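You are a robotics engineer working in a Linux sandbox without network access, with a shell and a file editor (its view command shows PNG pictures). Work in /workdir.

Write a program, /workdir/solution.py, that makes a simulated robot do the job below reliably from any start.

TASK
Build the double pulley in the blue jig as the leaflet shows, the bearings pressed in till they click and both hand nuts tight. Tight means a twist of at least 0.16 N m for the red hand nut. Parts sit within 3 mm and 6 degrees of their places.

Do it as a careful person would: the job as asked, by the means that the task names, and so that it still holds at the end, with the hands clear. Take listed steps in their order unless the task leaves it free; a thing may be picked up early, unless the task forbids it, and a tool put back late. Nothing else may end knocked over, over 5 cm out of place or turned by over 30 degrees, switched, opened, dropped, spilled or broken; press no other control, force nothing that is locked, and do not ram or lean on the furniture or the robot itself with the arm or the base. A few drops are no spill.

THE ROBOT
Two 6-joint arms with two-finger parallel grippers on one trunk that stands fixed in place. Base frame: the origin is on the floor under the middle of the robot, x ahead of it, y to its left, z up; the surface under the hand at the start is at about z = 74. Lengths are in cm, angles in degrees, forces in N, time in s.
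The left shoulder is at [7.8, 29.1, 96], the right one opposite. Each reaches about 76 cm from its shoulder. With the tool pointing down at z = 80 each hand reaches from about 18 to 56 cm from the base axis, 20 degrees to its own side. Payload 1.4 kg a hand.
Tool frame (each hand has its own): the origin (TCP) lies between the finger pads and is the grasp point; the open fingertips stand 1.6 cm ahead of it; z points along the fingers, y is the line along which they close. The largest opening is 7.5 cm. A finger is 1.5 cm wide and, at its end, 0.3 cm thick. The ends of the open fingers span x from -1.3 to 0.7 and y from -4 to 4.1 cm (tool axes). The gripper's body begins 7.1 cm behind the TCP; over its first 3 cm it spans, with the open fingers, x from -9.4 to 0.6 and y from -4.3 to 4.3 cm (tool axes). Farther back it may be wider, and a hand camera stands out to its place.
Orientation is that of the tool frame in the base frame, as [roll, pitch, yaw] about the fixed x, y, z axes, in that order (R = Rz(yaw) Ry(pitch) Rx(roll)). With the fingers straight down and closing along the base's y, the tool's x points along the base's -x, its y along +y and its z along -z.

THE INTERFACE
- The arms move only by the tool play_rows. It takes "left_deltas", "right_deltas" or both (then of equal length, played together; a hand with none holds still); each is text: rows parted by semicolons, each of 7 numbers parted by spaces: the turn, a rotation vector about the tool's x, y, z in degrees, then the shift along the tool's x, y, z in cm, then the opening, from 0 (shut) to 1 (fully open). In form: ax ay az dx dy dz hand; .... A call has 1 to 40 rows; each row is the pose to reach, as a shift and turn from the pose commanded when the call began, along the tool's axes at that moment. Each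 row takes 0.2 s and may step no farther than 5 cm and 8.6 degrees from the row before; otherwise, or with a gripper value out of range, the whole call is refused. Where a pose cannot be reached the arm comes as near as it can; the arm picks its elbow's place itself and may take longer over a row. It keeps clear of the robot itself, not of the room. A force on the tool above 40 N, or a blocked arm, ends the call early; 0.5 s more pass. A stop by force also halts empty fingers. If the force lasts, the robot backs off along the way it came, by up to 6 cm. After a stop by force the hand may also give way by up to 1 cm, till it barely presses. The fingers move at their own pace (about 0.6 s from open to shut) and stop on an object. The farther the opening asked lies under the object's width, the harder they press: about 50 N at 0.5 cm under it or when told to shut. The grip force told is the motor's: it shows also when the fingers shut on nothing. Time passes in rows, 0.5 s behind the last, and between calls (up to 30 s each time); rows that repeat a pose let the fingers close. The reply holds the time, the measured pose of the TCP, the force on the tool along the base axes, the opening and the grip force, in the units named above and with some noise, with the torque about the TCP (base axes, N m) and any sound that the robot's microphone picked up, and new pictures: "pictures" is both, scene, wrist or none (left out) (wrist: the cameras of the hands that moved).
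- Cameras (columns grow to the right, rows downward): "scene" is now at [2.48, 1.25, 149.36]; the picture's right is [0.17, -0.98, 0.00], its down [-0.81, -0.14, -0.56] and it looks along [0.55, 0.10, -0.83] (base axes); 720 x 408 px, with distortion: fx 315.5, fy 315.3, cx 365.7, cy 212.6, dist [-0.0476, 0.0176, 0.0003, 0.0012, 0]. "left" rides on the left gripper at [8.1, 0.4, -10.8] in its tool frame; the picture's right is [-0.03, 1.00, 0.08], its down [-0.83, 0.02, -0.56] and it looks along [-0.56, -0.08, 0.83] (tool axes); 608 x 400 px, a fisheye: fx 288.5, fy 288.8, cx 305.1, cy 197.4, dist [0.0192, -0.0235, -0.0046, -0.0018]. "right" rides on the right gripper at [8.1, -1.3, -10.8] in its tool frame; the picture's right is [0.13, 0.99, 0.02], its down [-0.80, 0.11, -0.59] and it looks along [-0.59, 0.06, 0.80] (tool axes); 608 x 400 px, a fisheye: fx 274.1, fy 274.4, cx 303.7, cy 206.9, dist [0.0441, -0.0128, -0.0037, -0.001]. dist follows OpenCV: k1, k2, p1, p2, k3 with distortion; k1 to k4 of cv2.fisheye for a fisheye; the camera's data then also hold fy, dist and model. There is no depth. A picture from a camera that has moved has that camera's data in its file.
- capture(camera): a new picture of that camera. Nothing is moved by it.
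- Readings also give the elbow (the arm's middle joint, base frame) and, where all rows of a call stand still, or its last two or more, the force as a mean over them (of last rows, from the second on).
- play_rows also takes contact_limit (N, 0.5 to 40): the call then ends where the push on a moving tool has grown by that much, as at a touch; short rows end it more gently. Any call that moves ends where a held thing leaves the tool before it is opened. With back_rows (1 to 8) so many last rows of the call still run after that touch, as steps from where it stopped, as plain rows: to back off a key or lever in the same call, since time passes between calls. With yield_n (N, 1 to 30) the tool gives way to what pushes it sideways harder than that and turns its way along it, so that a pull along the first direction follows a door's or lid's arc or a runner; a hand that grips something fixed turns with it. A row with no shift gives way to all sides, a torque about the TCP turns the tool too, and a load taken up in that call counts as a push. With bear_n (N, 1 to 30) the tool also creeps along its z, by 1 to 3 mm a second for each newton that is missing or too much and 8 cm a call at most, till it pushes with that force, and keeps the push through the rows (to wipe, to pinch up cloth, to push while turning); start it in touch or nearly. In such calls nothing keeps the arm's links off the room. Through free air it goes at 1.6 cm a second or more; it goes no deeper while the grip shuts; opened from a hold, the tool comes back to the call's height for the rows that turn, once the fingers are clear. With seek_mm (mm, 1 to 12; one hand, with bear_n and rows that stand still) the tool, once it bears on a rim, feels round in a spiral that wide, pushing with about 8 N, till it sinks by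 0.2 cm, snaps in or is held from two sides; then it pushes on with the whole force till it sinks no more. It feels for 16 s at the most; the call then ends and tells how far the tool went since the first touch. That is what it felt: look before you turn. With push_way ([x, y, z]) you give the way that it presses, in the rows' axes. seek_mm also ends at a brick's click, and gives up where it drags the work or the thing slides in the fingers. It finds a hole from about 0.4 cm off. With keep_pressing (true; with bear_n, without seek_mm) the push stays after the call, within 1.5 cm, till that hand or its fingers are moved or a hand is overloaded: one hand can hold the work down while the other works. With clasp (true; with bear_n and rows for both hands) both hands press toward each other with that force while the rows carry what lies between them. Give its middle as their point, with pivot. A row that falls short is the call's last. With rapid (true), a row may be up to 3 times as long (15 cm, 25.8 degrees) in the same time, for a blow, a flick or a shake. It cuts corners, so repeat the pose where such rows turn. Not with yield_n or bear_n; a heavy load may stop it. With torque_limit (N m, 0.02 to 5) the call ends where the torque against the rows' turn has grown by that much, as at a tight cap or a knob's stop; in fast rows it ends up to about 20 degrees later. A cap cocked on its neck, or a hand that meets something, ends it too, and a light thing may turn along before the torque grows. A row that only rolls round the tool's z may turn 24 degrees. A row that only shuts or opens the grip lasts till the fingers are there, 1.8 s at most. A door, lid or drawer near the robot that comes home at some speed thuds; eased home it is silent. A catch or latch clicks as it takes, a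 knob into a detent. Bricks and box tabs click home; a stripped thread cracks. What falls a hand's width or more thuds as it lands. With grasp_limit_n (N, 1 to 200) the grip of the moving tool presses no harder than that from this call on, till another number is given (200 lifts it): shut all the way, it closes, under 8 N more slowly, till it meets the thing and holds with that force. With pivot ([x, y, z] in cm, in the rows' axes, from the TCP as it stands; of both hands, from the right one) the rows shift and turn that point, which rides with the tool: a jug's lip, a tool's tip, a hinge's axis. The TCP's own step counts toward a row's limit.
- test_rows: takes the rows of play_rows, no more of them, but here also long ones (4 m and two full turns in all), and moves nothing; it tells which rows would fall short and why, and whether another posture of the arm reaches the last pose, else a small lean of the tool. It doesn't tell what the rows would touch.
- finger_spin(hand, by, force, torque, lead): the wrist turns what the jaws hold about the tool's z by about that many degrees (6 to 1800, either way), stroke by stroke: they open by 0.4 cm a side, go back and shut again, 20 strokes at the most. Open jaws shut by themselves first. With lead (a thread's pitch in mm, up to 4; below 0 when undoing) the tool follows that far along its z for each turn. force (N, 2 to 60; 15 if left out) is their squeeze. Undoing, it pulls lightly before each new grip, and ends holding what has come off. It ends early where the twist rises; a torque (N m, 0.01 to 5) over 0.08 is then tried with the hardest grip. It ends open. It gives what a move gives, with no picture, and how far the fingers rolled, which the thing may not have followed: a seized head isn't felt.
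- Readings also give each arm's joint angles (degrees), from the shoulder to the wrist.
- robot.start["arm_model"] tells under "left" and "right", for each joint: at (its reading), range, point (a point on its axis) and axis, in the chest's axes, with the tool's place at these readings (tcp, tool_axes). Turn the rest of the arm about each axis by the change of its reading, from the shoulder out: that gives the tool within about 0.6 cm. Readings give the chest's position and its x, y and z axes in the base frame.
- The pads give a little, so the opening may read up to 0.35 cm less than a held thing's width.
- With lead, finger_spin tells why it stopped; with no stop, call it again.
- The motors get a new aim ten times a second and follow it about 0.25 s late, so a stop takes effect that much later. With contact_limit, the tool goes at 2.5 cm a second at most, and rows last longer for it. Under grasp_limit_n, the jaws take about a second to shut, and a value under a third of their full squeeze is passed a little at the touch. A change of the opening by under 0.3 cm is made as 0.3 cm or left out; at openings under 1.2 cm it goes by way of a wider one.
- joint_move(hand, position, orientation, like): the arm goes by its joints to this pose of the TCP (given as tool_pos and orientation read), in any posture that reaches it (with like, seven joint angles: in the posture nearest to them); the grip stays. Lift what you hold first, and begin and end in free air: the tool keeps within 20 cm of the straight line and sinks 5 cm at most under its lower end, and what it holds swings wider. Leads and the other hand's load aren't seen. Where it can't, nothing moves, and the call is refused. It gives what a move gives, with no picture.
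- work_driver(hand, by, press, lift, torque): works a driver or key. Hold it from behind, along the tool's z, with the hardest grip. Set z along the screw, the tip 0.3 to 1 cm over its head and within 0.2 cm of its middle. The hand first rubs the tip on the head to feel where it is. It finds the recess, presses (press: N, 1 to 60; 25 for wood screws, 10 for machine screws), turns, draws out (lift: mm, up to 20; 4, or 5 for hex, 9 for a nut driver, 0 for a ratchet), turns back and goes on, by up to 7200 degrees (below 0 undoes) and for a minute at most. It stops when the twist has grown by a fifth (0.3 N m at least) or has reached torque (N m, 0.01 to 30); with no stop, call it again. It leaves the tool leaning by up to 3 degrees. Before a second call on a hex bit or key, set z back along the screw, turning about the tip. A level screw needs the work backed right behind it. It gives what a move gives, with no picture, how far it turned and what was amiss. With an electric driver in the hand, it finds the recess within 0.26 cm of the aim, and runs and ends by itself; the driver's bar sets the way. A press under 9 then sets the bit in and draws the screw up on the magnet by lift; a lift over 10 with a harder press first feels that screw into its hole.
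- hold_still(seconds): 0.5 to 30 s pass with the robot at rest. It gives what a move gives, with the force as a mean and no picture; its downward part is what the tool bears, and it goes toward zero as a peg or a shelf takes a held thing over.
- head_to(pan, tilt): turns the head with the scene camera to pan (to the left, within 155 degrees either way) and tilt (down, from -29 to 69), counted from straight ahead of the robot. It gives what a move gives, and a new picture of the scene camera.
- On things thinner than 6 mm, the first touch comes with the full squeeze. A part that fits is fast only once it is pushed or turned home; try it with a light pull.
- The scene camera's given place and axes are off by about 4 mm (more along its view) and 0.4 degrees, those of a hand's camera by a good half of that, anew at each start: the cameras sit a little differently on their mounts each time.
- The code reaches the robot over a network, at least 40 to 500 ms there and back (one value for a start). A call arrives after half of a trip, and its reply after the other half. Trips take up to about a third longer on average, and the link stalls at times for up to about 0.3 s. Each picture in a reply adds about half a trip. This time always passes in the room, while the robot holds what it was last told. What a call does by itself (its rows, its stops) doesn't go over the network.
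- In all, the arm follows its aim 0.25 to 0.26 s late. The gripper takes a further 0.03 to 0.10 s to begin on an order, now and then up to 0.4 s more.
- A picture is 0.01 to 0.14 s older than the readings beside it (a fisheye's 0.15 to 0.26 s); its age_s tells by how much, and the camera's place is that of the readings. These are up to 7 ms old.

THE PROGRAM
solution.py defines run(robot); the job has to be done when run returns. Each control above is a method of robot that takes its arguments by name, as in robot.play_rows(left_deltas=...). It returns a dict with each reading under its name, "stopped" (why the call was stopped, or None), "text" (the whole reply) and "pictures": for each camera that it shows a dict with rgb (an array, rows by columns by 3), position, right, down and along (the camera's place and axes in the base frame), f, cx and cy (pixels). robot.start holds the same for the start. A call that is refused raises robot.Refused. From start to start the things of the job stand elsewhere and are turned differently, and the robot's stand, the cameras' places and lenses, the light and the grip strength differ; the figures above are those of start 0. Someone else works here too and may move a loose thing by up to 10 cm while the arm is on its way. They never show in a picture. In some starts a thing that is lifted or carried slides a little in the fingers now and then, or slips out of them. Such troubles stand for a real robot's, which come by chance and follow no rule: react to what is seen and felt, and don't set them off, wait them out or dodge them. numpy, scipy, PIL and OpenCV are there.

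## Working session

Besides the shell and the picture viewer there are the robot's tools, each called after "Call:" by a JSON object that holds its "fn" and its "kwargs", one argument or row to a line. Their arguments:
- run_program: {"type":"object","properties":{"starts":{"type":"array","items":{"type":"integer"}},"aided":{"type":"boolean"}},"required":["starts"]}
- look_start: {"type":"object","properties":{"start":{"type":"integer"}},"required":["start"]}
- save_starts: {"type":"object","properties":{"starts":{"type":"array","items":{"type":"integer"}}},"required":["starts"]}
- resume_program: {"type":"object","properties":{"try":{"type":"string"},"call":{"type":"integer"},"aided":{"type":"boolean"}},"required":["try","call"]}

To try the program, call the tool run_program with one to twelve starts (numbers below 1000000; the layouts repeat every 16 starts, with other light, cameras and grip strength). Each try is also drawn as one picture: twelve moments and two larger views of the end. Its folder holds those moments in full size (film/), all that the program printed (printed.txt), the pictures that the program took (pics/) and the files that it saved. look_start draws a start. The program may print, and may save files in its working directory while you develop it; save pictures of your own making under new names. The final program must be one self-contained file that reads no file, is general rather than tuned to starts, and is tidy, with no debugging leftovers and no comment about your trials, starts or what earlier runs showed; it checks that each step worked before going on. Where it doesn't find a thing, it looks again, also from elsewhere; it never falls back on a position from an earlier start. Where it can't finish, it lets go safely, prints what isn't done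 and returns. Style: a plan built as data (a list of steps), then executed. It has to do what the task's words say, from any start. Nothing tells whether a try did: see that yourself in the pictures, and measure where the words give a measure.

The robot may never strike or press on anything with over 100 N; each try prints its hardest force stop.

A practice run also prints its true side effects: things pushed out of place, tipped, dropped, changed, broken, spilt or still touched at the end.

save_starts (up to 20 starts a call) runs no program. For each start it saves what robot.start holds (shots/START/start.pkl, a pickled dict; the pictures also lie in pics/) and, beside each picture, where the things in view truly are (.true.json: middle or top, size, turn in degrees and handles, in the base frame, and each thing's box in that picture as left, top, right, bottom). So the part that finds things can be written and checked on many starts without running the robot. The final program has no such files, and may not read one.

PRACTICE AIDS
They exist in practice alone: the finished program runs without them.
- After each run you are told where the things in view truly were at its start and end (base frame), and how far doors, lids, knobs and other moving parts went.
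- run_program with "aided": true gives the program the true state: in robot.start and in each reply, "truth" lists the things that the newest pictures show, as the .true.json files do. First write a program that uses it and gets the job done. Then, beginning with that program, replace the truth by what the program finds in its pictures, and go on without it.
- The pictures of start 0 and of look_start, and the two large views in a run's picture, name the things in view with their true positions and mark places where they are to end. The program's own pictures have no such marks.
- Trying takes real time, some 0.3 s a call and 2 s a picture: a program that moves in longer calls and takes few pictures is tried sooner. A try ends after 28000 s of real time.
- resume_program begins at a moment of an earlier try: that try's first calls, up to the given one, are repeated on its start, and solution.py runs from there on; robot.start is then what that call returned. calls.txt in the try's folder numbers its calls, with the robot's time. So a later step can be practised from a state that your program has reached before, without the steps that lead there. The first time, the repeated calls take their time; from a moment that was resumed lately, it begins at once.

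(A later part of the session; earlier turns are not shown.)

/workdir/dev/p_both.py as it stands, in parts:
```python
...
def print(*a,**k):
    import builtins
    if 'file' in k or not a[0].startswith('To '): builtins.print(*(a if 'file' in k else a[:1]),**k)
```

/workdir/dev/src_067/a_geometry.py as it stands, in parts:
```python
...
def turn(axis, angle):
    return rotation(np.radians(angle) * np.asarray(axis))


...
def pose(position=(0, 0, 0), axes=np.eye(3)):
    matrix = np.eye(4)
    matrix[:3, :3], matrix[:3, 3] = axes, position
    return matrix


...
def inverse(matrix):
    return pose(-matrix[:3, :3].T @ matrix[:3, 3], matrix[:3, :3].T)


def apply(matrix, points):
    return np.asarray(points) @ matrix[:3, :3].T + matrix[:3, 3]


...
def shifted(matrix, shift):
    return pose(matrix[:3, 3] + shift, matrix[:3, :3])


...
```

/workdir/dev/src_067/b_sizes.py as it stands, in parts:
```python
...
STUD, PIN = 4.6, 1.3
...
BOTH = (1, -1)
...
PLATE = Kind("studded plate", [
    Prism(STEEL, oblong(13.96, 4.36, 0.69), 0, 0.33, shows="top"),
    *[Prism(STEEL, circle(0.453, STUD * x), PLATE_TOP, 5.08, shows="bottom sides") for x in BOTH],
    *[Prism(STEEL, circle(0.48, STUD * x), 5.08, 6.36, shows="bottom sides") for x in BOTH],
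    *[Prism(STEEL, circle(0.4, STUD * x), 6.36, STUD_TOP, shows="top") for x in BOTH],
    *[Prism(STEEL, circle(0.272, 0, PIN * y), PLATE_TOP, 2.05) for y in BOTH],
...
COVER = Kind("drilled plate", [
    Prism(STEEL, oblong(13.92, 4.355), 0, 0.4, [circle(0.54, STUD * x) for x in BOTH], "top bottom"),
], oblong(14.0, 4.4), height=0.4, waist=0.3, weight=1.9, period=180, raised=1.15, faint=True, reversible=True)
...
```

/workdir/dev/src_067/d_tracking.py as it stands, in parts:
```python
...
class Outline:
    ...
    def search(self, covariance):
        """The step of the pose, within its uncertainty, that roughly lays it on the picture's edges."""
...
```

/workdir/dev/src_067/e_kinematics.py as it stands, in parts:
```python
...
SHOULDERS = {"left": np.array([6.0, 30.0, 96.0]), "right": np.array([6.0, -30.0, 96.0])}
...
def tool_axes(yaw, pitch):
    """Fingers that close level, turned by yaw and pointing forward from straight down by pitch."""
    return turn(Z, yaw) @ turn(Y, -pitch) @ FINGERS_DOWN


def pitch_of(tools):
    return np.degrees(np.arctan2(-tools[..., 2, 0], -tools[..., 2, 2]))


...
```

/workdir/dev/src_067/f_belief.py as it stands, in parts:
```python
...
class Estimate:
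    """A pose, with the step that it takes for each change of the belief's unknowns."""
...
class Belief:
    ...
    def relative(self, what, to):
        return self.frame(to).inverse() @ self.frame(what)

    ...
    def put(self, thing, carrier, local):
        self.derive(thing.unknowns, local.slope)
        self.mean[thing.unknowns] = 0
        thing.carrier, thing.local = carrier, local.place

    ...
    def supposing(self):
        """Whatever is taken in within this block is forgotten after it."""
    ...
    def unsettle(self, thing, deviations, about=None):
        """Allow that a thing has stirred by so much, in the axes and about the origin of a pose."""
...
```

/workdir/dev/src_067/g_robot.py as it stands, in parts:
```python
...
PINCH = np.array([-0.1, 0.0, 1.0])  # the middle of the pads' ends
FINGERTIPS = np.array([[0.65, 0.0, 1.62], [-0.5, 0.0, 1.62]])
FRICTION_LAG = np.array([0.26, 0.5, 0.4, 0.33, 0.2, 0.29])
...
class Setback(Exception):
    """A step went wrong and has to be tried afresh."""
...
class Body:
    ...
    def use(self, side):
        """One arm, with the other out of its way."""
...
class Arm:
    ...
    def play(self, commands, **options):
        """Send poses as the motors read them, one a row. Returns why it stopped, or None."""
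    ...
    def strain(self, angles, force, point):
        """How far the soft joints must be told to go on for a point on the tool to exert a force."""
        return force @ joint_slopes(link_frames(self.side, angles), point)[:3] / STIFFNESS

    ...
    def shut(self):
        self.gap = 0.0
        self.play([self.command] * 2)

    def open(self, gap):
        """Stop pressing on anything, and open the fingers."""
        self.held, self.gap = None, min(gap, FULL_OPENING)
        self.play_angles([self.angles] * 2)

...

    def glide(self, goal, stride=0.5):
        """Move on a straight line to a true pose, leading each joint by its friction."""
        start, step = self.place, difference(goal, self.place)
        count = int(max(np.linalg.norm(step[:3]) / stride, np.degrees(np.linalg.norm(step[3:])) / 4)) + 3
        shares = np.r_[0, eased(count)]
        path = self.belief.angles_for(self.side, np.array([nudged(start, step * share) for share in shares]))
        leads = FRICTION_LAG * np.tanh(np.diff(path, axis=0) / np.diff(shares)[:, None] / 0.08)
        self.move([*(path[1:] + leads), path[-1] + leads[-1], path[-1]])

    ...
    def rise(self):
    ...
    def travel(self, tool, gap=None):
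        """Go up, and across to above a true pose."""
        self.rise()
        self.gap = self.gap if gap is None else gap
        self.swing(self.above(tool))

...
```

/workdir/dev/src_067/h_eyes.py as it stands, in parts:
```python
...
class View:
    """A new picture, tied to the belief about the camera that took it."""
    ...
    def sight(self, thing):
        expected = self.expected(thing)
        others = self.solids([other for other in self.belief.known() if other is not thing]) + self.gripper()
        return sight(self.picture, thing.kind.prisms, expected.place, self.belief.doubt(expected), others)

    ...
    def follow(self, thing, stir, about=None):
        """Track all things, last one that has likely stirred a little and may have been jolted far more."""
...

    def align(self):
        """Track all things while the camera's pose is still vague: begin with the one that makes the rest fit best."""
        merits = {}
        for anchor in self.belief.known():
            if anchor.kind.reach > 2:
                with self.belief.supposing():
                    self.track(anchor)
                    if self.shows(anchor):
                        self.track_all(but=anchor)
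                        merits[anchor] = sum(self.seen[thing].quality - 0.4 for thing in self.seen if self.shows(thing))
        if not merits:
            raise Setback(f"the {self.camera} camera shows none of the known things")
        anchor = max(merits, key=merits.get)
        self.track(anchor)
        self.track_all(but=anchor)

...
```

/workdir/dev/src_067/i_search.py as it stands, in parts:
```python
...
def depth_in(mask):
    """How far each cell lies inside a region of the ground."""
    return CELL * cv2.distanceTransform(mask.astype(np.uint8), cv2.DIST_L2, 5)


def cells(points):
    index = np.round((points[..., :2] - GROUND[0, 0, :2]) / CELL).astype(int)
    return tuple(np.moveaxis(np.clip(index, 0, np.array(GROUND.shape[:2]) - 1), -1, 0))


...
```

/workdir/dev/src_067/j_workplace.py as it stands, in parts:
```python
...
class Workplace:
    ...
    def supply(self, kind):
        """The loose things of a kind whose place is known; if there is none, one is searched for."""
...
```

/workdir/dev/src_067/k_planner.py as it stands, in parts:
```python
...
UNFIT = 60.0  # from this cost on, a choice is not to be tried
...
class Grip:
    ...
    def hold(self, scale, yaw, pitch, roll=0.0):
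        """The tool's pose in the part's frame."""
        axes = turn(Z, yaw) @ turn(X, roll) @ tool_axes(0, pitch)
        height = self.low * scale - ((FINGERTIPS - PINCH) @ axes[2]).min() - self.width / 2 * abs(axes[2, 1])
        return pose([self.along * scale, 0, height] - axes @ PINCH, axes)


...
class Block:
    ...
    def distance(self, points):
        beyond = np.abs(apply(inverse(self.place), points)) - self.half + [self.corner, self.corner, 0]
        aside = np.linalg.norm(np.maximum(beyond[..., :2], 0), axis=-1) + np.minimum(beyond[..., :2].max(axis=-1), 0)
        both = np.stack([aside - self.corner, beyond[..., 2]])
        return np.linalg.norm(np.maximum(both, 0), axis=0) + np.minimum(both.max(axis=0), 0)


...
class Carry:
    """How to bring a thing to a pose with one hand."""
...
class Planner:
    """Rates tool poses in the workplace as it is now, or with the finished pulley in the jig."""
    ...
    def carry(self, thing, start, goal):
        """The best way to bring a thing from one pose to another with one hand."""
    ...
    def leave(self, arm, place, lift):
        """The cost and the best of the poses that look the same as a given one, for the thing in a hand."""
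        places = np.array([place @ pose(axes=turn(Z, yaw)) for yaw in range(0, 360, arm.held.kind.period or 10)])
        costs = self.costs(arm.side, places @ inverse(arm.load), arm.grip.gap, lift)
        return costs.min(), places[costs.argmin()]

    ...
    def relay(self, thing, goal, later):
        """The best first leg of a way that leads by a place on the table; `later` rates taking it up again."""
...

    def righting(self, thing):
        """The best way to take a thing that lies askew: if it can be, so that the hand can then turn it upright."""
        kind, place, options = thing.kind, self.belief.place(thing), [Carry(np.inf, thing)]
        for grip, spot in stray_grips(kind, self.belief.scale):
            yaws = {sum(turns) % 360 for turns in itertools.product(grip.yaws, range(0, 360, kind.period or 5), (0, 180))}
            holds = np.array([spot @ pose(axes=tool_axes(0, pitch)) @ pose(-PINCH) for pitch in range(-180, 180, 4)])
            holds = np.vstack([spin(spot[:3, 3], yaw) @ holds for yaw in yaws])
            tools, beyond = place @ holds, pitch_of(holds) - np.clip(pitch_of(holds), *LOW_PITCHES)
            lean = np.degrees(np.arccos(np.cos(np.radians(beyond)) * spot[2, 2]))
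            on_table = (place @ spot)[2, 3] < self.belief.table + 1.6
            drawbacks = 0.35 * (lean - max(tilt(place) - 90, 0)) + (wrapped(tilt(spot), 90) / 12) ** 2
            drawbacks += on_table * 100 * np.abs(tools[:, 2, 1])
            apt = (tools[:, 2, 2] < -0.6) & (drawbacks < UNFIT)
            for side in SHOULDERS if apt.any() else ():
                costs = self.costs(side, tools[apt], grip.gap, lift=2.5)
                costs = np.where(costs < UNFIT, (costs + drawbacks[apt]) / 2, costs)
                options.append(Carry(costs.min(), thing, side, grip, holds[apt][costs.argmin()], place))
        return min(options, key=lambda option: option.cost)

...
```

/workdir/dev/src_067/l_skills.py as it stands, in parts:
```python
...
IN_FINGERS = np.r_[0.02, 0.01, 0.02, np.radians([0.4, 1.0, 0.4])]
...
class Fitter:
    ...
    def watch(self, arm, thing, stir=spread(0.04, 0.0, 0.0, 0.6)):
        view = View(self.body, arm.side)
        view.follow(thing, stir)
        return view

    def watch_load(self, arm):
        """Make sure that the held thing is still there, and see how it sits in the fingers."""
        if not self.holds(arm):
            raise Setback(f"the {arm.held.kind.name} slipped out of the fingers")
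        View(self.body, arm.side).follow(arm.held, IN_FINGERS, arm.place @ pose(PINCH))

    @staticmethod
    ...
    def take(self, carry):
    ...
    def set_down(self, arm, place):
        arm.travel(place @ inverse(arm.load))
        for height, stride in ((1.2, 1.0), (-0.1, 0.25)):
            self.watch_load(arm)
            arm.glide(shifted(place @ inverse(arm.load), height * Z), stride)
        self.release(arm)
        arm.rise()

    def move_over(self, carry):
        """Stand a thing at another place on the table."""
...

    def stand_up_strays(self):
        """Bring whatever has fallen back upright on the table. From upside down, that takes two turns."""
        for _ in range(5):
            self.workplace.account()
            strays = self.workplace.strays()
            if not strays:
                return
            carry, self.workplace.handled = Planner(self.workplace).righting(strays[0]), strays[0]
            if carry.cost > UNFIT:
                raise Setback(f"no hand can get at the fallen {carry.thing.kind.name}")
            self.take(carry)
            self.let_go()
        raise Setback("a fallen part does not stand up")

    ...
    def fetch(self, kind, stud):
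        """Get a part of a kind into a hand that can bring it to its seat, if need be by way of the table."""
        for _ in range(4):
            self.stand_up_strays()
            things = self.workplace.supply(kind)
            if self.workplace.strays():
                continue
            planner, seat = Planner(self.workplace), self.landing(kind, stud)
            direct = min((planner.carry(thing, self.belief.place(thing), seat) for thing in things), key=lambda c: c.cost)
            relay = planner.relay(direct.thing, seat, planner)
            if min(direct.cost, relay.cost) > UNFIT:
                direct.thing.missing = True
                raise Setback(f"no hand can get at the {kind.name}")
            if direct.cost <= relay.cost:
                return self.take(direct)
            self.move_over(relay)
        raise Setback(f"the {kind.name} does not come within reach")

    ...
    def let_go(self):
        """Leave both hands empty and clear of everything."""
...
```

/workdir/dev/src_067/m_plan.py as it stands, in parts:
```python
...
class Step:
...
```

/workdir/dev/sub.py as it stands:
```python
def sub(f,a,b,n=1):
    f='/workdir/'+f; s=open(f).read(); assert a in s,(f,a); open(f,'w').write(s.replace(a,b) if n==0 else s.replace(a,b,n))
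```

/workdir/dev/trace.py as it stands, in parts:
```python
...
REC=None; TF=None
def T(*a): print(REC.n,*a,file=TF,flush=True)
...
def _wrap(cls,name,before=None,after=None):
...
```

View /workdir/dev/v0.png

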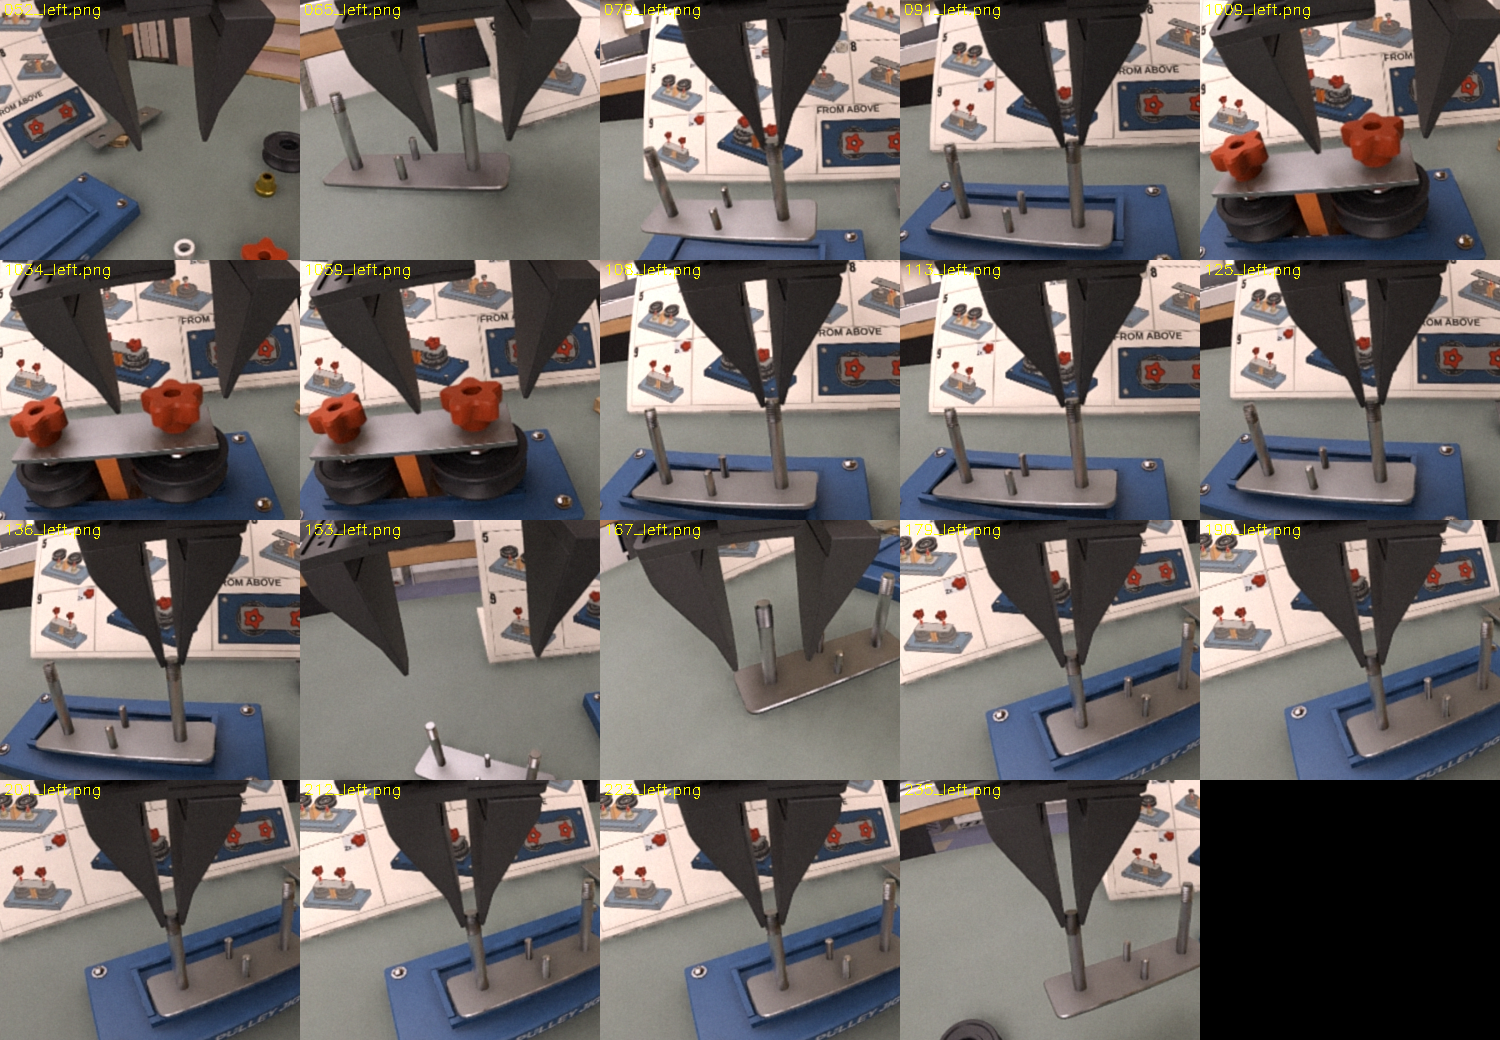

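```bash
cd /workdir && printf '\n_bp=build_plan\ndef build_plan(): return _bp()[:3]\n' > dev/p_plate.py && dev/build.sh dev/p_plate.py; sed -n 150,222p src/f_belief.py; sed -n '/def let_go/,$p' src/l_skills.py
```

```text
2365 solution.py
        base.slope[:3, fade] = fading
        return base @ Estimate(shifted(frames[-1], -SHOULDERS[side]), joint_slopes(frames) @ misreading)

    def angles_for(self, side, tools):
        """The joint readings at which the tool is truly at one or many poses."""
        shift, lean = self.mean[self.bases[side]].reshape(2, 3)
        tools = pose(SHOULDERS[side], rotation(-lean)) @ pose(-SHOULDERS[side]) @ tools
        angles, positions = joint_angles(side, tools), tools[..., :3, 3].copy()
        for _ in range(4):
            share = self.shift_share(side, angles)
            share = np.minimum(share, 1) + np.clip(2.5 - 2 * share, 0, 2) * self.mean[self.plays[side]][-1]
            tools[..., :3, 3] = positions - np.multiply.outer(share, shift)
            angles = joint_angles(side, tools)
        angles -= np.degrees(self.mean[self.offsets[side]] + self.mean[self.plays[side]][:6])
        sagging = np.sin(np.radians(np.concatenate([np.cumsum(angles[..., 1:4], axis=-1), angles[..., 4:5]], axis=-1)))
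        angles[..., 1:5] -= sagging * np.degrees(self.mean[self.sags[side]])
        return angles

    def frame(self, what):
        """The true pose of the table top (None), of a hand or of a thing."""
        if what is None:
            table = Estimate(pose(self.table * Z))
            table.slope[2, self.level] = 1
            return table
        if what in SHOULDERS:
            return self.hand(what)
        return self.frame(what.carrier) @ self.adjusted(what.local, what.unknowns)

    def place(self, what):
        if isinstance(what, Thing):
            return self.place(what.carrier) @ nudged(what.local, self.mean[what.unknowns])
        return self.frame(what).place

    def relative(self, what, to):
        return self.frame(to).inverse() @ self.frame(what)

    def doubt(self, estimate):
        return estimate.slope @ self.covariance @ estimate.slope.T

    def add(self, kind):
        self.things.append(Thing(kind, self.reserve(np.zeros(6))))
        return self.things[-1]

    def known(self):
        return [thing for thing in self.things if thing.local is not None]

    def put(self, thing, carrier, local):
        self.derive(thing.unknowns, local.slope)
        self.mean[thing.unknowns] = 0
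        thing.carrier, thing.local = carrier, local.place

    def lay(self, thing, spot):
        """Take it that a thing stands on the table, roughly at a pose."""
        self.put(thing, None, Estimate(spot))
        self.unsettle(thing, spread(0.5, 0.2 if thing.kind is JIG else 0.3 * spot[2, 3], 0, 8))

    def toss(self, thing, place, angle):
        """Take it that a thing lies roughly at a pose over the table. A small one may be turned by about an angle any way."""
        self.put(thing, None, Estimate(place))
        radii = np.linalg.norm(np.cross(thing.kind.rims - thing.kind.middle, np.eye(3)[:, None]), axis=-1).max(axis=1)
        self.unsettle(thing, np.r_[0.3, 0.3, 0.3, np.radians(angle) / (1 + radii / 2)], self.place(thing) @ pose(thing.kind.middle))

    @contextmanager
    def supposing(self):
        """Whatever is taken in within this block is forgotten after it."""
        mean, covariance = self.mean.copy(), self.covariance.copy()
        things = [vars(thing).copy() for thing in self.things]
        yield
        self.mean, self.covariance = mean, covariance
        for thing, before in zip(self.things, things):
            vars(thing).update(before)

    def hand_over(self, thing, carrier):
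    def let_go(self):
        """Leave both hands empty and clear of everything."""
        for arm in self.body.arms.values():
            if self.holds(arm):
                self.set_down(arm, Planner(self.workplace).resting(arm))
            elif arm.held:
                self.release(arm)
            elif not arm.gap:
                arm.open(arm.opening + 2)
            arm.rise()

    def withdraw(self):
        for arm in self.body.arms.values():
            arm.park()
```

Call:
{"fn": "run_program", "kwargs": {
  "starts": [280],
  "aided": true
}}

```text
start 280: the program ran to its end; ended at 149 s after 62 calls; force stops 0; side effects: none; picture: runs/068_start280/film.png
truly, at the start (base frame, cm): studded side plate middle [66.8, 33.8, 77.0], turned -128.0 degrees; orange cable guard middle [30.2, -15.1, 75.9], turned -159.0 degrees; drilled side plate middle [60.1, -16.7, 75.4], turned 82.0 degrees; brass bush middle [33.4, 15.8, 75.0], turned -142.0 degrees; black pulley wheel middle [46.8, 42.7, 75.0], turned 137.0 degrees; white spacer middle [35.1, 37.6, 74.5], turned -62.0 degrees; brass bush middle [37.2, -14.2, 75.0], turned 122.0 degrees; black pulley wheel middle [36.6, -21.2, 75.0], turned 63.0 degrees; white spacer middle [58.5, 8.2, 74.5], turned 152.0 degrees; ball bearing middle [35.5, 28.4, 74.5], turned 117.0 degrees; red hand nut middle [37.0, 3.3, 75.1], turned 159.0 degrees; ball bearing middle [45.5, 15.9, 74.5], turned 85.0 degrees; red hand nut middle [34.2, -4.9, 75.1], turned 68.0 degrees; plate rest middle [59.9, -17.2, 74.6], turned -73.0 degrees
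truly, at the end (base frame, cm): studded side plate middle [52.1, 5.3, 78.8], turned -93.0 degrees; orange cable guard middle [30.2, -15.1, 75.9], turned -159.0 degrees; drilled side plate middle [60.1, -16.7, 75.4], turned 82.0 degrees; brass bush middle [33.4, 15.8, 75.0], turned -142.0 degrees; black pulley wheel middle [46.8, 42.7, 75.0], turned 137.0 degrees; brass bush middle [37.2, -14.2, 75.0], turned 122.0 degrees; black pulley wheel middle [36.6, -21.2, 75.0], turned 63.0 degrees; white spacer middle [40.5, -3.5, 74.5], turned 100.0 degrees; red hand nut middle [37.0, 3.3, 75.1], turned 159.0 degrees; ball bearing middle [45.5, 15.9, 74.5], turned 85.0 degrees; red hand nut middle [34.2, -4.9, 75.1], turned 68.0 degrees; plate rest middle [59.9, -17.2, 74.6], turned -73.0 degrees; leaflet middle [76.2, 3.2, 87.5], turned -92.0 degrees
The pulley is built.
```

```bash
cd /workdir && python3 - <<'E'
import re,glob,collections,numpy as np
Q=collections.defaultdict(list); bad=[]
for f in sorted(glob.glob('runs/0[346][0-9]_start2*/trace.txt')):
    if not re.search(r'/0(38|40|47|62|66)_',f): continue
    for l in open(f):
        m=re.match(r'(\d+)\s+(fit|set_down|enter)\s+[lr] ([a-z]+)\d+ q([\d.]+)/([\d.]+)/(\d+) (NO)?',l)
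        if m:
            Q[m[3],m[2]].append((float(m[4]),float(m[5]),int(m[6])))
            if m[7] or (m[3]=='stud' and float(m[4])<0.5): bad.append(f.split('/')[1]+' '+l[:60].strip())
for k in sorted(Q):
    a=np.array(Q[k]); print(k,len(a),'q',np.percentile(a[:,0],[0,2,10,50]).round(2),'sur',np.percentile(a[:,1],[50,98,100]).round(1),'n',np.percentile(a[:,2],[0,50]))
print(len(bad)); print('\n'.join(bad[:20]))
E
sed -n 222,250p src/f_belief.py
```

```text
('bear', 'enter') 223 q [0.23 0.34 0.51 0.73] sur [1.9 5.  8. ] n [65. 94.]
('bear', 'fit') 96 q [0.23 0.31 0.52 0.75] sur [2.  4.2 4.6] n [82.  97.5]
('bear', 'set_down') 32 q [0.56 0.57 0.67 0.79] sur [2.  4.2 4.2] n [88. 99.]
('bush', 'enter') 228 q [0.52 0.59 0.64 0.74] sur [1.9 4.7 5.4] n [114. 142.]
('bush', 'fit') 99 q [0.57 0.63 0.67 0.76] sur [1.8 4.3 4.8] n [117. 141.]
('bush', 'set_down') 14 q [0.61 0.62 0.63 0.68] sur [1.8 3.6 3.9] n [124. 141.]
('dril', 'enter') 109 q [0.53 0.53 0.59 0.71] sur [1.7 4.6 4.8] n [135. 170.]
('dril', 'fit') 48 q [0.45 0.57 0.59 0.72] sur [1.6 3.2 3.3] n [147. 183.]
('dril', 'set_down') 16 q [0.63 0.65 0.7  0.77] sur [1.8 4.3 4.4] n [138. 178.]
('guar', 'enter') 122 q [0.67 0.73 0.78 0.83] sur [1.8 4.6 4.7] n [115.  146.5]
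('guar', 'fit') 50 q [0.69 0.75 0.8  0.85] sur [1.6 3.9 4.9] n [113.  145.5]
('guar', 'set_down') 16 q [0.78 0.78 0.8  0.85] sur [1.3 2.5 2.5] n [120. 174.]
('hand', 'enter') 312 q [0.42 0.46 0.53 0.61] sur [2.1 4.8 9.1] n [173. 203.]
('hand', 'fit') 100 q [0.5  0.54 0.58 0.62] sur [1.6 3.8 4.4] n [175. 203.]
('hand', 'set_down') 33 q [0.39 0.39 0.54 0.65] sur [1.9 4.6 4.7] n [178. 202.]
('spac', 'enter') 235 q [0.45 0.53 0.58 0.67] sur [1.8 4.8 5.6] n [55. 85.]
('spac', 'fit') 96 q [0.48 0.52 0.56 0.65] sur [1.8 4.1 4.9] n [72. 86.]
('spac', 'set_down') 20 q [0.53 0.55 0.59 0.66] sur [1.7 3.4 3.7] n [74. 86.]
('stud', 'enter') 129 q [0.53 0.58 0.6  0.7 ] sur [2.2 4.9 8.1] n [229. 364.]
('stud', 'fit') 50 q [0.47 0.5  0.52 0.65] sur [1.8 4.9 7.9] n [247.  364.5]
('stud', 'set_down') 24 q [0.65 0.65 0.66 0.76] sur [1.4 4.4 4.4] n [302.  391.5]
('whee', 'enter') 444 q [0.39 0.47 0.53 0.64] sur [1.8 4.6 7.7] n [115. 327.]
('whee', 'fit') 102 q [0.59 0.61 0.63 0.7 ] sur [1.8 4.3 4.5] n [286. 335.]
('whee', 'set_down') 37 q [0.45 0.47 0.55 0.68] sur [1.6 3.5 3.6] n [302. 332.]
18
038_start204 211   fit      r bear11 q0.23/2.2/89 NO base[-4.75 -0.03 10.
038_start204 213   enter    r bear11 q0.23/2.1/96 NO base[-4.34 0.22 7.08
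038_start204 215   enter    r bear11 q0.23/1.8/78 NO base[-4.68 0.03 5.19
040_start220 228   fit      r bear6 q0.31/2.3/85 NO base[-4.84 -0.09 10.4
040_start220 230   enter    r bear6 q0.32/2.7/85 NO base[-4.59 0.19 6.76]
040_start220 232   enter    r bear6 q0.34/2.5/76 NO base[-4.61 0.02 5.26]
040_start221 134   enter    l whee5 q0.39/1.7/347 NO base[4.74 0.17 1.59]
047_start227 489   enter    r hand8 q0.45/9.1/218 NO base[-4.89 0.07 6.90
062_start248 263   enter    l bear11 q0.72/8.0/98 NO base[-4.69 0.17 7.20
062_start251 204   enter    r whee5 q0.40/7.7/294 NO base[-4.40 0.01 1.53
062_start254 57   fit      l stud1 q0.47/3.5/306  base[0.56 0.31 11.86] y
062_start259 46   fit      r stud1 q0.81/7.9/378 NO base[-0.25 -0.18 11.2
062_start259 48   enter    r stud1 q0.76/8.1/375 NO base[0.04 0.12 2.81]
062_start259 455   set_down r hand8 q0.39/2.3/215 NO base[8.78 14.26 9.90
062_start259 457   set_down r hand8 q0.39/2.3/216 NO base[8.79 14.31 -0.3
066_start270 244   fit      r bear11 q0.29/3.4/102 NO base[-4.88 -0.24 10
066_start270 246   enter    r bear11 q0.31/2.5/106 NO base[-4.56 0.18 6.8
066_start270 248   enter    r bear11 q0.34/2.3/104 NO base[-4.58 0.07 5.4
    def hand_over(self, thing, carrier):
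        self.put(thing, carrier, self.relative(thing, carrier))

    def unsettle(self, thing, deviations, about=None):
        """Allow that a thing has stirred by so much, in the axes and about the origin of a pose."""
        place = self.place(thing)
        about = pose(place[:3, 3]) if about is None else about
        stirred = (Estimate(inverse(self.place(thing.carrier)) @ about) @ Estimate(np.eye(4), np.eye(6, UNKNOWNS))
                   @ Estimate(inverse(about) @ place))
        root = stirred.slope[:, :6] * deviations
        self.covariance[thing.unknowns, thing.unknowns] += root @ root.T
```

```bash
cd /workdir && python3 - <<'E'
import sys; sys.path.insert(0,'dev')
from sub import sub
sub('src/h_eyes.py','''    def align(self):''','''    def catch_up(self, thing, stir, about, drops):
        """If the held thing shows poorly, see whether it has slid down in the fingers by one of some lengths."""
        def slide(drop):
            down = Estimate(pose(-drop * self.arm.place[2, :3]))
            self.belief.put(thing, self.camera, down @ self.belief.relative(thing, self.camera))
            self.belief.unsettle(thing, stir, about)

        def quality(drop):
            with self.belief.supposing():
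                slide(drop)
                sighting = self.sight(thing)
            return sighting.quality if sighting else 0.0

        unmoved = quality(0.0) if len(drops) else 1.0
        if unmoved < 0.52:
            best, drop = max((quality(drop), drop) for drop in drops)
            if best > max(unmoved + 0.1, 0.5):
                slide(drop)

    def align(self):''')
sub('src/l_skills.py','''        View(self.body, arm.side).follow(arm.held, IN_FINGERS, arm.place @ pose(PINCH))
''','''        view, pinch = View(self.body, arm.side), arm.place @ pose(PINCH)
        gripped = arm.held.kind.height - apply(inverse(arm.load), FINGERTIPS)[:, 2].min()
        view.catch_up(arm.held, 8 * IN_FINGERS, pinch, drops=np.arange(1.0, gripped, 0.5))
        view.follow(arm.held, IN_FINGERS, pinch)
''')
sub('src/g_robot.py','''    def glide(self, goal, stride=0.5):
        """Move on a straight line to a true pose, leading each joint by its friction."""''','''    def glide(self, goal, stride=0.5, push=0.0):
        """Move on a straight line to a true pose, leading each joint by its friction, and bearing down with a force."""''')
sub('src/g_robot.py','''        leads = FRICTION_LAG * np.tanh(np.diff(path, axis=0) / np.diff(shares)[:, None] / 0.08)
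''','''        path += self.strain(path[0], -push * Z, PINCH)
        leads = FRICTION_LAG * np.tanh(np.diff(path, axis=0) / np.diff(shares)[:, None] / 0.08)
''')
sub('src/k_planner.py','''    def righting(self, thing):''','''    def drag(self, cover):
        """The best way to draw the drilled plate toward open table, with a corner of the shut fingers in one of its holes."""
        place, inland, options = self.belief.place(cover), depth_in(self.workplace.area), []
        others = [block for block in self.blocks if block.distance(apply(place, COVER.middle)) > 0]
        for side, stud, way in itertools.product(SHOULDERS, BOTH, range(0, 360, 30)):
            hole, shift = apply(place, self.belief.scale * np.array([stud * STUD, 0, COVER.height])), pose(turn(Z, way) @ X * 5)
            ends = np.array([hole, apply(shift, hole)])
            before, after = np.minimum(np.min([inland[cells(ends)], *(block.distance(ends) for block in others)], axis=0), 9)
            tools = np.array([pose(hole, tool_axes(yaw, pitch)) @ pose(-FINGERTIPS[0])
                              for yaw in range(0, 360, 15) for pitch in (25, 35, 45)])
            costs = self.costs(side, np.array([tools, shift @ tools]), 0.0, lift=2.5).mean(axis=0) + 4 * (5 + before - after)
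            options.append(Carry(costs.min() + before, cover, side, None, inverse(place) @ tools[costs.argmin()], shift @ place))
        return min(options, key=lambda option: option.cost)

    def righting(self, thing):''')
sub('src/l_skills.py','''    def stand_up_strays(self):''','''    def draw_out(self, thing):
        """Deal with a thing that the fingers cannot get round: the drilled plate can be drawn into the open by a hole."""
        drag = Planner(self.workplace).drag(thing) if thing.kind is COVER else Carry(np.inf, thing)
        self.workplace.handled = thing
        if drag.cost > UNFIT:
            raise Setback(f"no hand can get at the {thing.kind.name}")
        arm, shift = self.body.use(drag.side), (drag.goal - self.belief.place(thing))[:3, 3]
        self.tried.append(self.belief.place(thing) @ drag.hold)
        arm.travel(self.tried[-1], 0.0)
        for height, push in ((1.5, 0.0), (0.5, 0.0), (-0.3, 3.0)):
            self.watch(arm, thing)
            arm.glide(shifted(self.belief.place(thing) @ drag.hold, height * Z), 0.3 + height / 3, push)
        arm.glide(shifted(arm.place, shift), stride=0.3, push=6.0)
        arm.rise()

    def stand_up_strays(self):''')
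sub('src/l_skills.py','''                raise Setback(f"no hand can get at the fallen {carry.thing.kind.name}")
            self.take(carry)
            self.let_go()''','''                self.draw_out(carry.thing)
            else:
                self.take(carry)
            self.let_go()''')
sub('src/l_skills.py','''                direct.thing.missing = True
                raise Setback(f"no hand can get at the {kind.name}")
            if direct.cost <= relay.cost:
                return self.take(direct)
            self.move_over(relay)''','''                self.draw_out(direct.thing)
            elif direct.cost <= relay.cost:
                return self.take(direct)
            else:
                self.move_over(relay)''')
E
cat >> dev/trace.py <<'E'
_wrap(Planner,'drag',after=lambda c,p,t:T(f"  drag {c.side} cost {c.cost:.0f} hold {c.hold[:3,3]} pitch {pitch_of(c.goal@c.hold):.0f} shift {(c.goal-p.belief.place(t))[:2,3]}"))
E
cat > dev/p_hem.py <<'E'

_bp=build_plan
_take0=Fitter.take
DONE=[]
def _take1(f,c):
    arm=_take0(f,c)
    if c.thing.kind is PLATE and not DONE and np.linalg.norm((c.goal-f.belief.place(f.workplace.jig))[:2,3])<3:
        DONE.append(1); d=[3.2,2.0,1.3,2.7][int(abs(REC.start['left_tool_pos'][0])*100)%4]; T('SLIDE',d)
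        arm.glide(shifted(arm.place,-3*Z)); arm.gap=2.0; arm.play([arm.command]*3); arm.glide(shifted(arm.place,d*Z)); arm.shut(); arm.glide(shifted(arm.place,3*Z))
    return arm
Fitter.take=_take1
def _hem(f):
    if 2 in DONE: return
    b=f.belief; t=f.workplace.supply(COVER)[0]; J=b.place(f.workplace.jig); s=np.sign(J[0,1])
    g=[0.3,0.7,1.1,1.5][int(abs(REC.start['left_tool_pos'][1])*100)%4]; T('HEM',g)
    goal=J@pose([1,s*((4.98+2.18)*b.scale+g),2.3]); P=Planner(f.workplace); c=P.carry(t,b.place(t),goal)
    if c.cost>30:
        f.move_over(P.relay(t,goal,P)); c=Planner(f.workplace).carry(t,b.place(t),goal)
    arm=f.take(c); _,place=Planner(f.workplace).leave(arm,goal,2.5); f.set_down(arm,place); DONE.append(2)
def _get(f):
    f.fetch(COVER,0); f.let_go()
def build_plan():
    p=_bp(); return [p[0],p[2],Step('hem',_hem),Step('get',_get),p[-1]]
E
dev/build.sh dev/p_hem.py
```

```text
2439 solution.py
```

Call:
{"fn": "run_program", "kwargs": {
  "starts": [281,270,279,272],
  "aided": true
}}

```text
start 281: the program ran to its end; ended at 401 s after 193 calls; force stops 0; side effects: none; picture: runs/069_start281/film.png
truly, at the start (base frame, cm): studded side plate middle [52.0, 30.8, 77.1], turned -97.0 degrees; orange cable guard middle [37.4, 19.7, 76.0], turned 158.0 degrees; drilled side plate middle [52.3, -17.6, 75.4], turned 67.0 degrees; brass bush middle [62.4, -11.5, 75.0], turned 118.0 degrees; black pulley wheel middle [34.2, 45.5, 75.0], turned 124.0 degrees; white spacer middle [62.1, 12.8, 74.4], turned -29.0 degrees; brass bush middle [39.9, 28.1, 75.0], turned 126.0 degrees; black pulley wheel middle [44.4, -28.3, 75.0], turned -54.0 degrees; white spacer middle [31.0, -11.7, 74.4], turned -6.0 degrees; ball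 bearing middle [60.5, 7.3, 74.4], turned -84.0 degrees; red hand nut middle [33.0, 31.4, 75.1], turned -13.0 degrees; ball bearing middle [33.3, -24.6, 74.4], turned -165.0 degrees; red hand nut middle [31.0, 9.7, 75.1], turned -86.0 degrees; plate rest middle [52.8, -17.6, 74.6], turned -122.0 degrees
truly, at the end (base frame, cm): studded side plate middle [52.1, 9.3, 79.1], turned -88.0 degrees; orange cable guard middle [37.4, 19.7, 76.0], turned 158.0 degrees; drilled side plate middle [59.5, 36.1, 74.1], turned -176.0 degrees; brass bush middle [62.4, -11.5, 75.0], turned 118.0 degrees; black pulley wheel middle [34.2, 45.5, 75.0], turned 124.0 degrees; white spacer middle [62.1, 12.8, 74.4], turned -29.0 degrees; brass bush middle [39.9, 28.1, 75.0], turned 126.0 degrees; black pulley wheel middle [44.4, -28.3, 75.0], turned -54.0 degrees; white spacer middle [31.0, -11.7, 74.4], turned -6.0 degrees; ball bearing middle [60.5, 7.3, 74.4], turned -84.0 degrees; red hand nut middle [33.0, 31.4, 75.1], turned -13.0 degrees; ball bearing middle [33.3, -24.6, 74.4], turned -165.0 degrees; red hand nut middle [31.0, 9.7, 75.1], turned -86.0 degrees; yellow weight plate middle [37.9, 90.5, 77.6], turned 1.0 degrees
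To hem: the fingers shut to 0.0 cm, which does not suit the drilled plate.
To hem: the drilled plate is not where it was.
To hem: the fingers shut to 0.0 cm, which does not suit the drilled plate.
To hem: the drilled plate is not where it was.
To hem: the fingers shut to 0.0 cm, which does not suit the drilled plate.
To hem: the drilled plate is not where it was.
To hem: the fingers shut to 0.0 cm, which does not suit the drilled plate.
Not done: hem; get.

start 270: the program ran to its end; ended at 519 s after 174 calls; force stops 0; side effects: none; picture: runs/069_start270/film.png
truly, at the start (base frame, cm): studded side plate middle [48.6, 33.6, 77.6], turned 165.0 degrees; orange cable guard middle [34.5, 22.7, 76.5], turned -18.0 degrees; drilled side plate middle [60.0, -13.3, 75.8], turned 78.0 degrees; brass bush middle [50.9, 16.9, 75.5], turned -48.0 degrees; black pulley wheel middle [56.8, -1.7, 75.5], turned -95.0 degrees; white spacer middle [53.0, 3.8, 74.9], turned 148.0 degrees; brass bush middle [43.6, -42.8, 75.5], turned 158.0 degrees; black pulley wheel middle [51.8, -22.4, 75.5], turned -93.0 degrees; white spacer middle [49.5, -9.9, 74.9], turned -9.0 degrees; ball bearing middle [39.6, 30.6, 74.9], turned -93.0 degrees; red hand nut middle [35.8, -6.3, 75.6], turned 78.0 degrees; ball bearing middle [53.1, -31.9, 74.9], turned 5.0 degrees; red hand nut middle [27.9, 28.3, 75.6], turned -94.0 degrees
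truly, at the end (base frame, cm): studded side plate middle [46.5, 2.6, 79.5], turned 102.0 degrees; orange cable guard middle [34.5, 22.7, 76.5], turned -18.0 degrees; drilled side plate middle [36.8, -20.6, 74.6], turned -60.0 degrees; brass bush middle [50.9, 16.9, 75.5], turned -48.0 degrees; black pulley wheel middle [56.8, -1.8, 75.5], turned -95.0 degrees; white spacer middle [53.0, 3.8, 74.9], turned 148.0 degrees; brass bush middle [43.6, -42.8, 75.5], turned 158.0 degrees; black pulley wheel middle [51.8, -22.4, 75.5], turned -93.0 degrees; white spacer middle [49.5, -9.9, 74.9], turned -9.0 degrees; ball bearing middle [39.6, 30.6, 74.9], turned -93.0 degrees; red hand nut middle [35.8, -6.3, 75.6], turned 78.0 degrees; ball bearing middle [53.1, -31.9, 74.9], turned 5.0 degrees; red hand nut middle [27.9, 28.3, 75.6], turned -94.0 degrees
To lay the studded plate in the jig: the studded plate slipped out of the fingers.
To get: the drilled plate does not show between the fingers.
The pulley is built.

start 279: the program ran to its end; ended at 499 s after 206 calls; force stops 0; side effects: none; picture: runs/069_start279/film.png
truly, at the start (base frame, cm): studded side plate middle [62.7, 10.7, 76.5], turned -59.0 degrees; orange cable guard middle [67.4, 22.1, 75.4], turned 66.0 degrees; drilled side plate middle [56.0, -21.6, 74.6], turned 129.0 degrees; brass bush middle [55.9, 25.9, 74.4], turned 56.0 degrees; black pulley wheel middle [43.3, 30.3, 74.4], turned -55.0 degrees; white spacer middle [51.3, 18.6, 73.8], turned -113.0 degrees; brass bush middle [57.3, -30.6, 74.4], turned 0.0 degrees; black pulley wheel middle [33.5, -8.5, 74.4], turned 180.0 degrees; white spacer middle [45.8, -1.4, 73.8], turned 109.0 degrees; ball bearing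 middle [38.5, -1.7, 73.8], turned 83.0 degrees; red hand nut middle [43.2, 8.5, 74.5], turned 124.0 degrees; red hand nut middle [33.1, 11.1, 74.5], turned 51.0 degrees
truly, at the end (base frame, cm): studded side plate middle [52.9, 3.3, 78.4], turned -83.0 degrees; orange cable guard middle [67.4, 22.1, 75.4], turned 66.0 degrees; drilled side plate middle [35.5, 42.9, 73.5], turned -135.0 degrees; brass bush middle [55.9, 25.9, 74.4], turned 56.0 degrees; black pulley wheel middle [43.3, 30.3, 74.4], turned -55.0 degrees; white spacer middle [51.3, 18.6, 73.8], turned -113.0 degrees; brass bush middle [57.3, -30.6, 74.4], turned 0.0 degrees; black pulley wheel middle [33.5, -8.5, 74.4], turned 180.0 degrees; white spacer middle [45.8, -1.4, 73.8], turned 109.0 degrees; ball bearing middle [38.5, -1.7, 73.8], turned 83.0 degrees; red hand nut middle [43.2, 8.5, 74.5], turned 124.0 degrees; ball bearing middle [63.6, 31.6, 73.8], turned 133.0 degrees; red hand nut middle [33.1, 11.1, 74.5], turned 51.0 degrees; yellow weight plate middle [30.7, 82.8, 77.0], turned 7.0 degrees; red weight plate middle [30.2, 87.1, 78.9], turned 7.0 degrees
To get: the left arm was stopped: stopped in row 3 (left hand): the held thing left the tool; the commanded pose is now the measured one.
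To get: the fingers shut to 0.0 cm, which does not suit the drilled plate.
The pulley is built.

start 272: the program ran to its end; ended at 366 s after 137 calls; force stops 0; side effects: none; picture: runs/069_start272/film.png
truly, at the start (base frame, cm): studded side plate middle [39.7, 19.4, 77.1], turned 121.0 degrees; orange cable guard middle [48.9, 30.5, 76.0], turned 45.0 degrees; drilled side plate middle [48.9, -11.9, 75.3], turned 107.0 degrees; brass bush middle [32.6, 12.8, 75.0], turned 42.0 degrees; black pulley wheel middle [58.0, 45.3, 75.0], turned -142.0 degrees; white spacer middle [39.5, 31.9, 74.5], turned -131.0 degrees; brass bush middle [34.1, -6.1, 75.0], turned 139.0 degrees; black pulley wheel middle [46.4, -29.7, 75.0], turned 59.0 degrees; white spacer middle [37.8, 37.4, 74.5], turned -98.0 degrees; ball bearing middle [60.1, 14.0, 74.5], turned 78.0 degrees; red hand nut middle [29.6, 36.0, 75.1], turned -111.0 degrees; ball bearing middle [35.6, -15.3, 74.5], turned 2.0 degrees; red hand nut middle [62.7, -7.7, 75.1], turned 166.0 degrees; plate rest middle [48.3, -11.8, 74.5], turned -70.0 degrees
truly, at the end (base frame, cm): studded side plate middle [51.9, 11.5, 79.1], turned 93.0 degrees; orange cable guard middle [48.9, 30.5, 76.0], turned 45.0 degrees; drilled side plate middle [40.5, 45.5, 74.2], turned -150.0 degrees; brass bush middle [32.6, 12.8, 75.0], turned 42.0 degrees; black pulley wheel middle [58.0, 45.3, 75.0], turned -142.0 degrees; white spacer middle [39.5, 31.9, 74.5], turned -131.0 degrees; brass bush middle [34.1, -6.1, 75.0], turned 139.0 degrees; black pulley wheel middle [46.4, -29.7, 75.0], turned 59.0 degrees; white spacer middle [37.8, 37.4, 74.5], turned -98.0 degrees; ball bearing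 middle [60.1, 14.0, 74.5], turned 78.0 degrees; red hand nut middle [29.6, 36.0, 75.1], turned -111.0 degrees; ball bearing middle [35.6, -15.3, 74.5], turned 2.0 degrees; red hand nut middle [62.7, -7.7, 75.1], turned 166.0 degrees
To lay the studded plate in the jig: the studded plate slipped out of the fingers.
The pulley is built.
```

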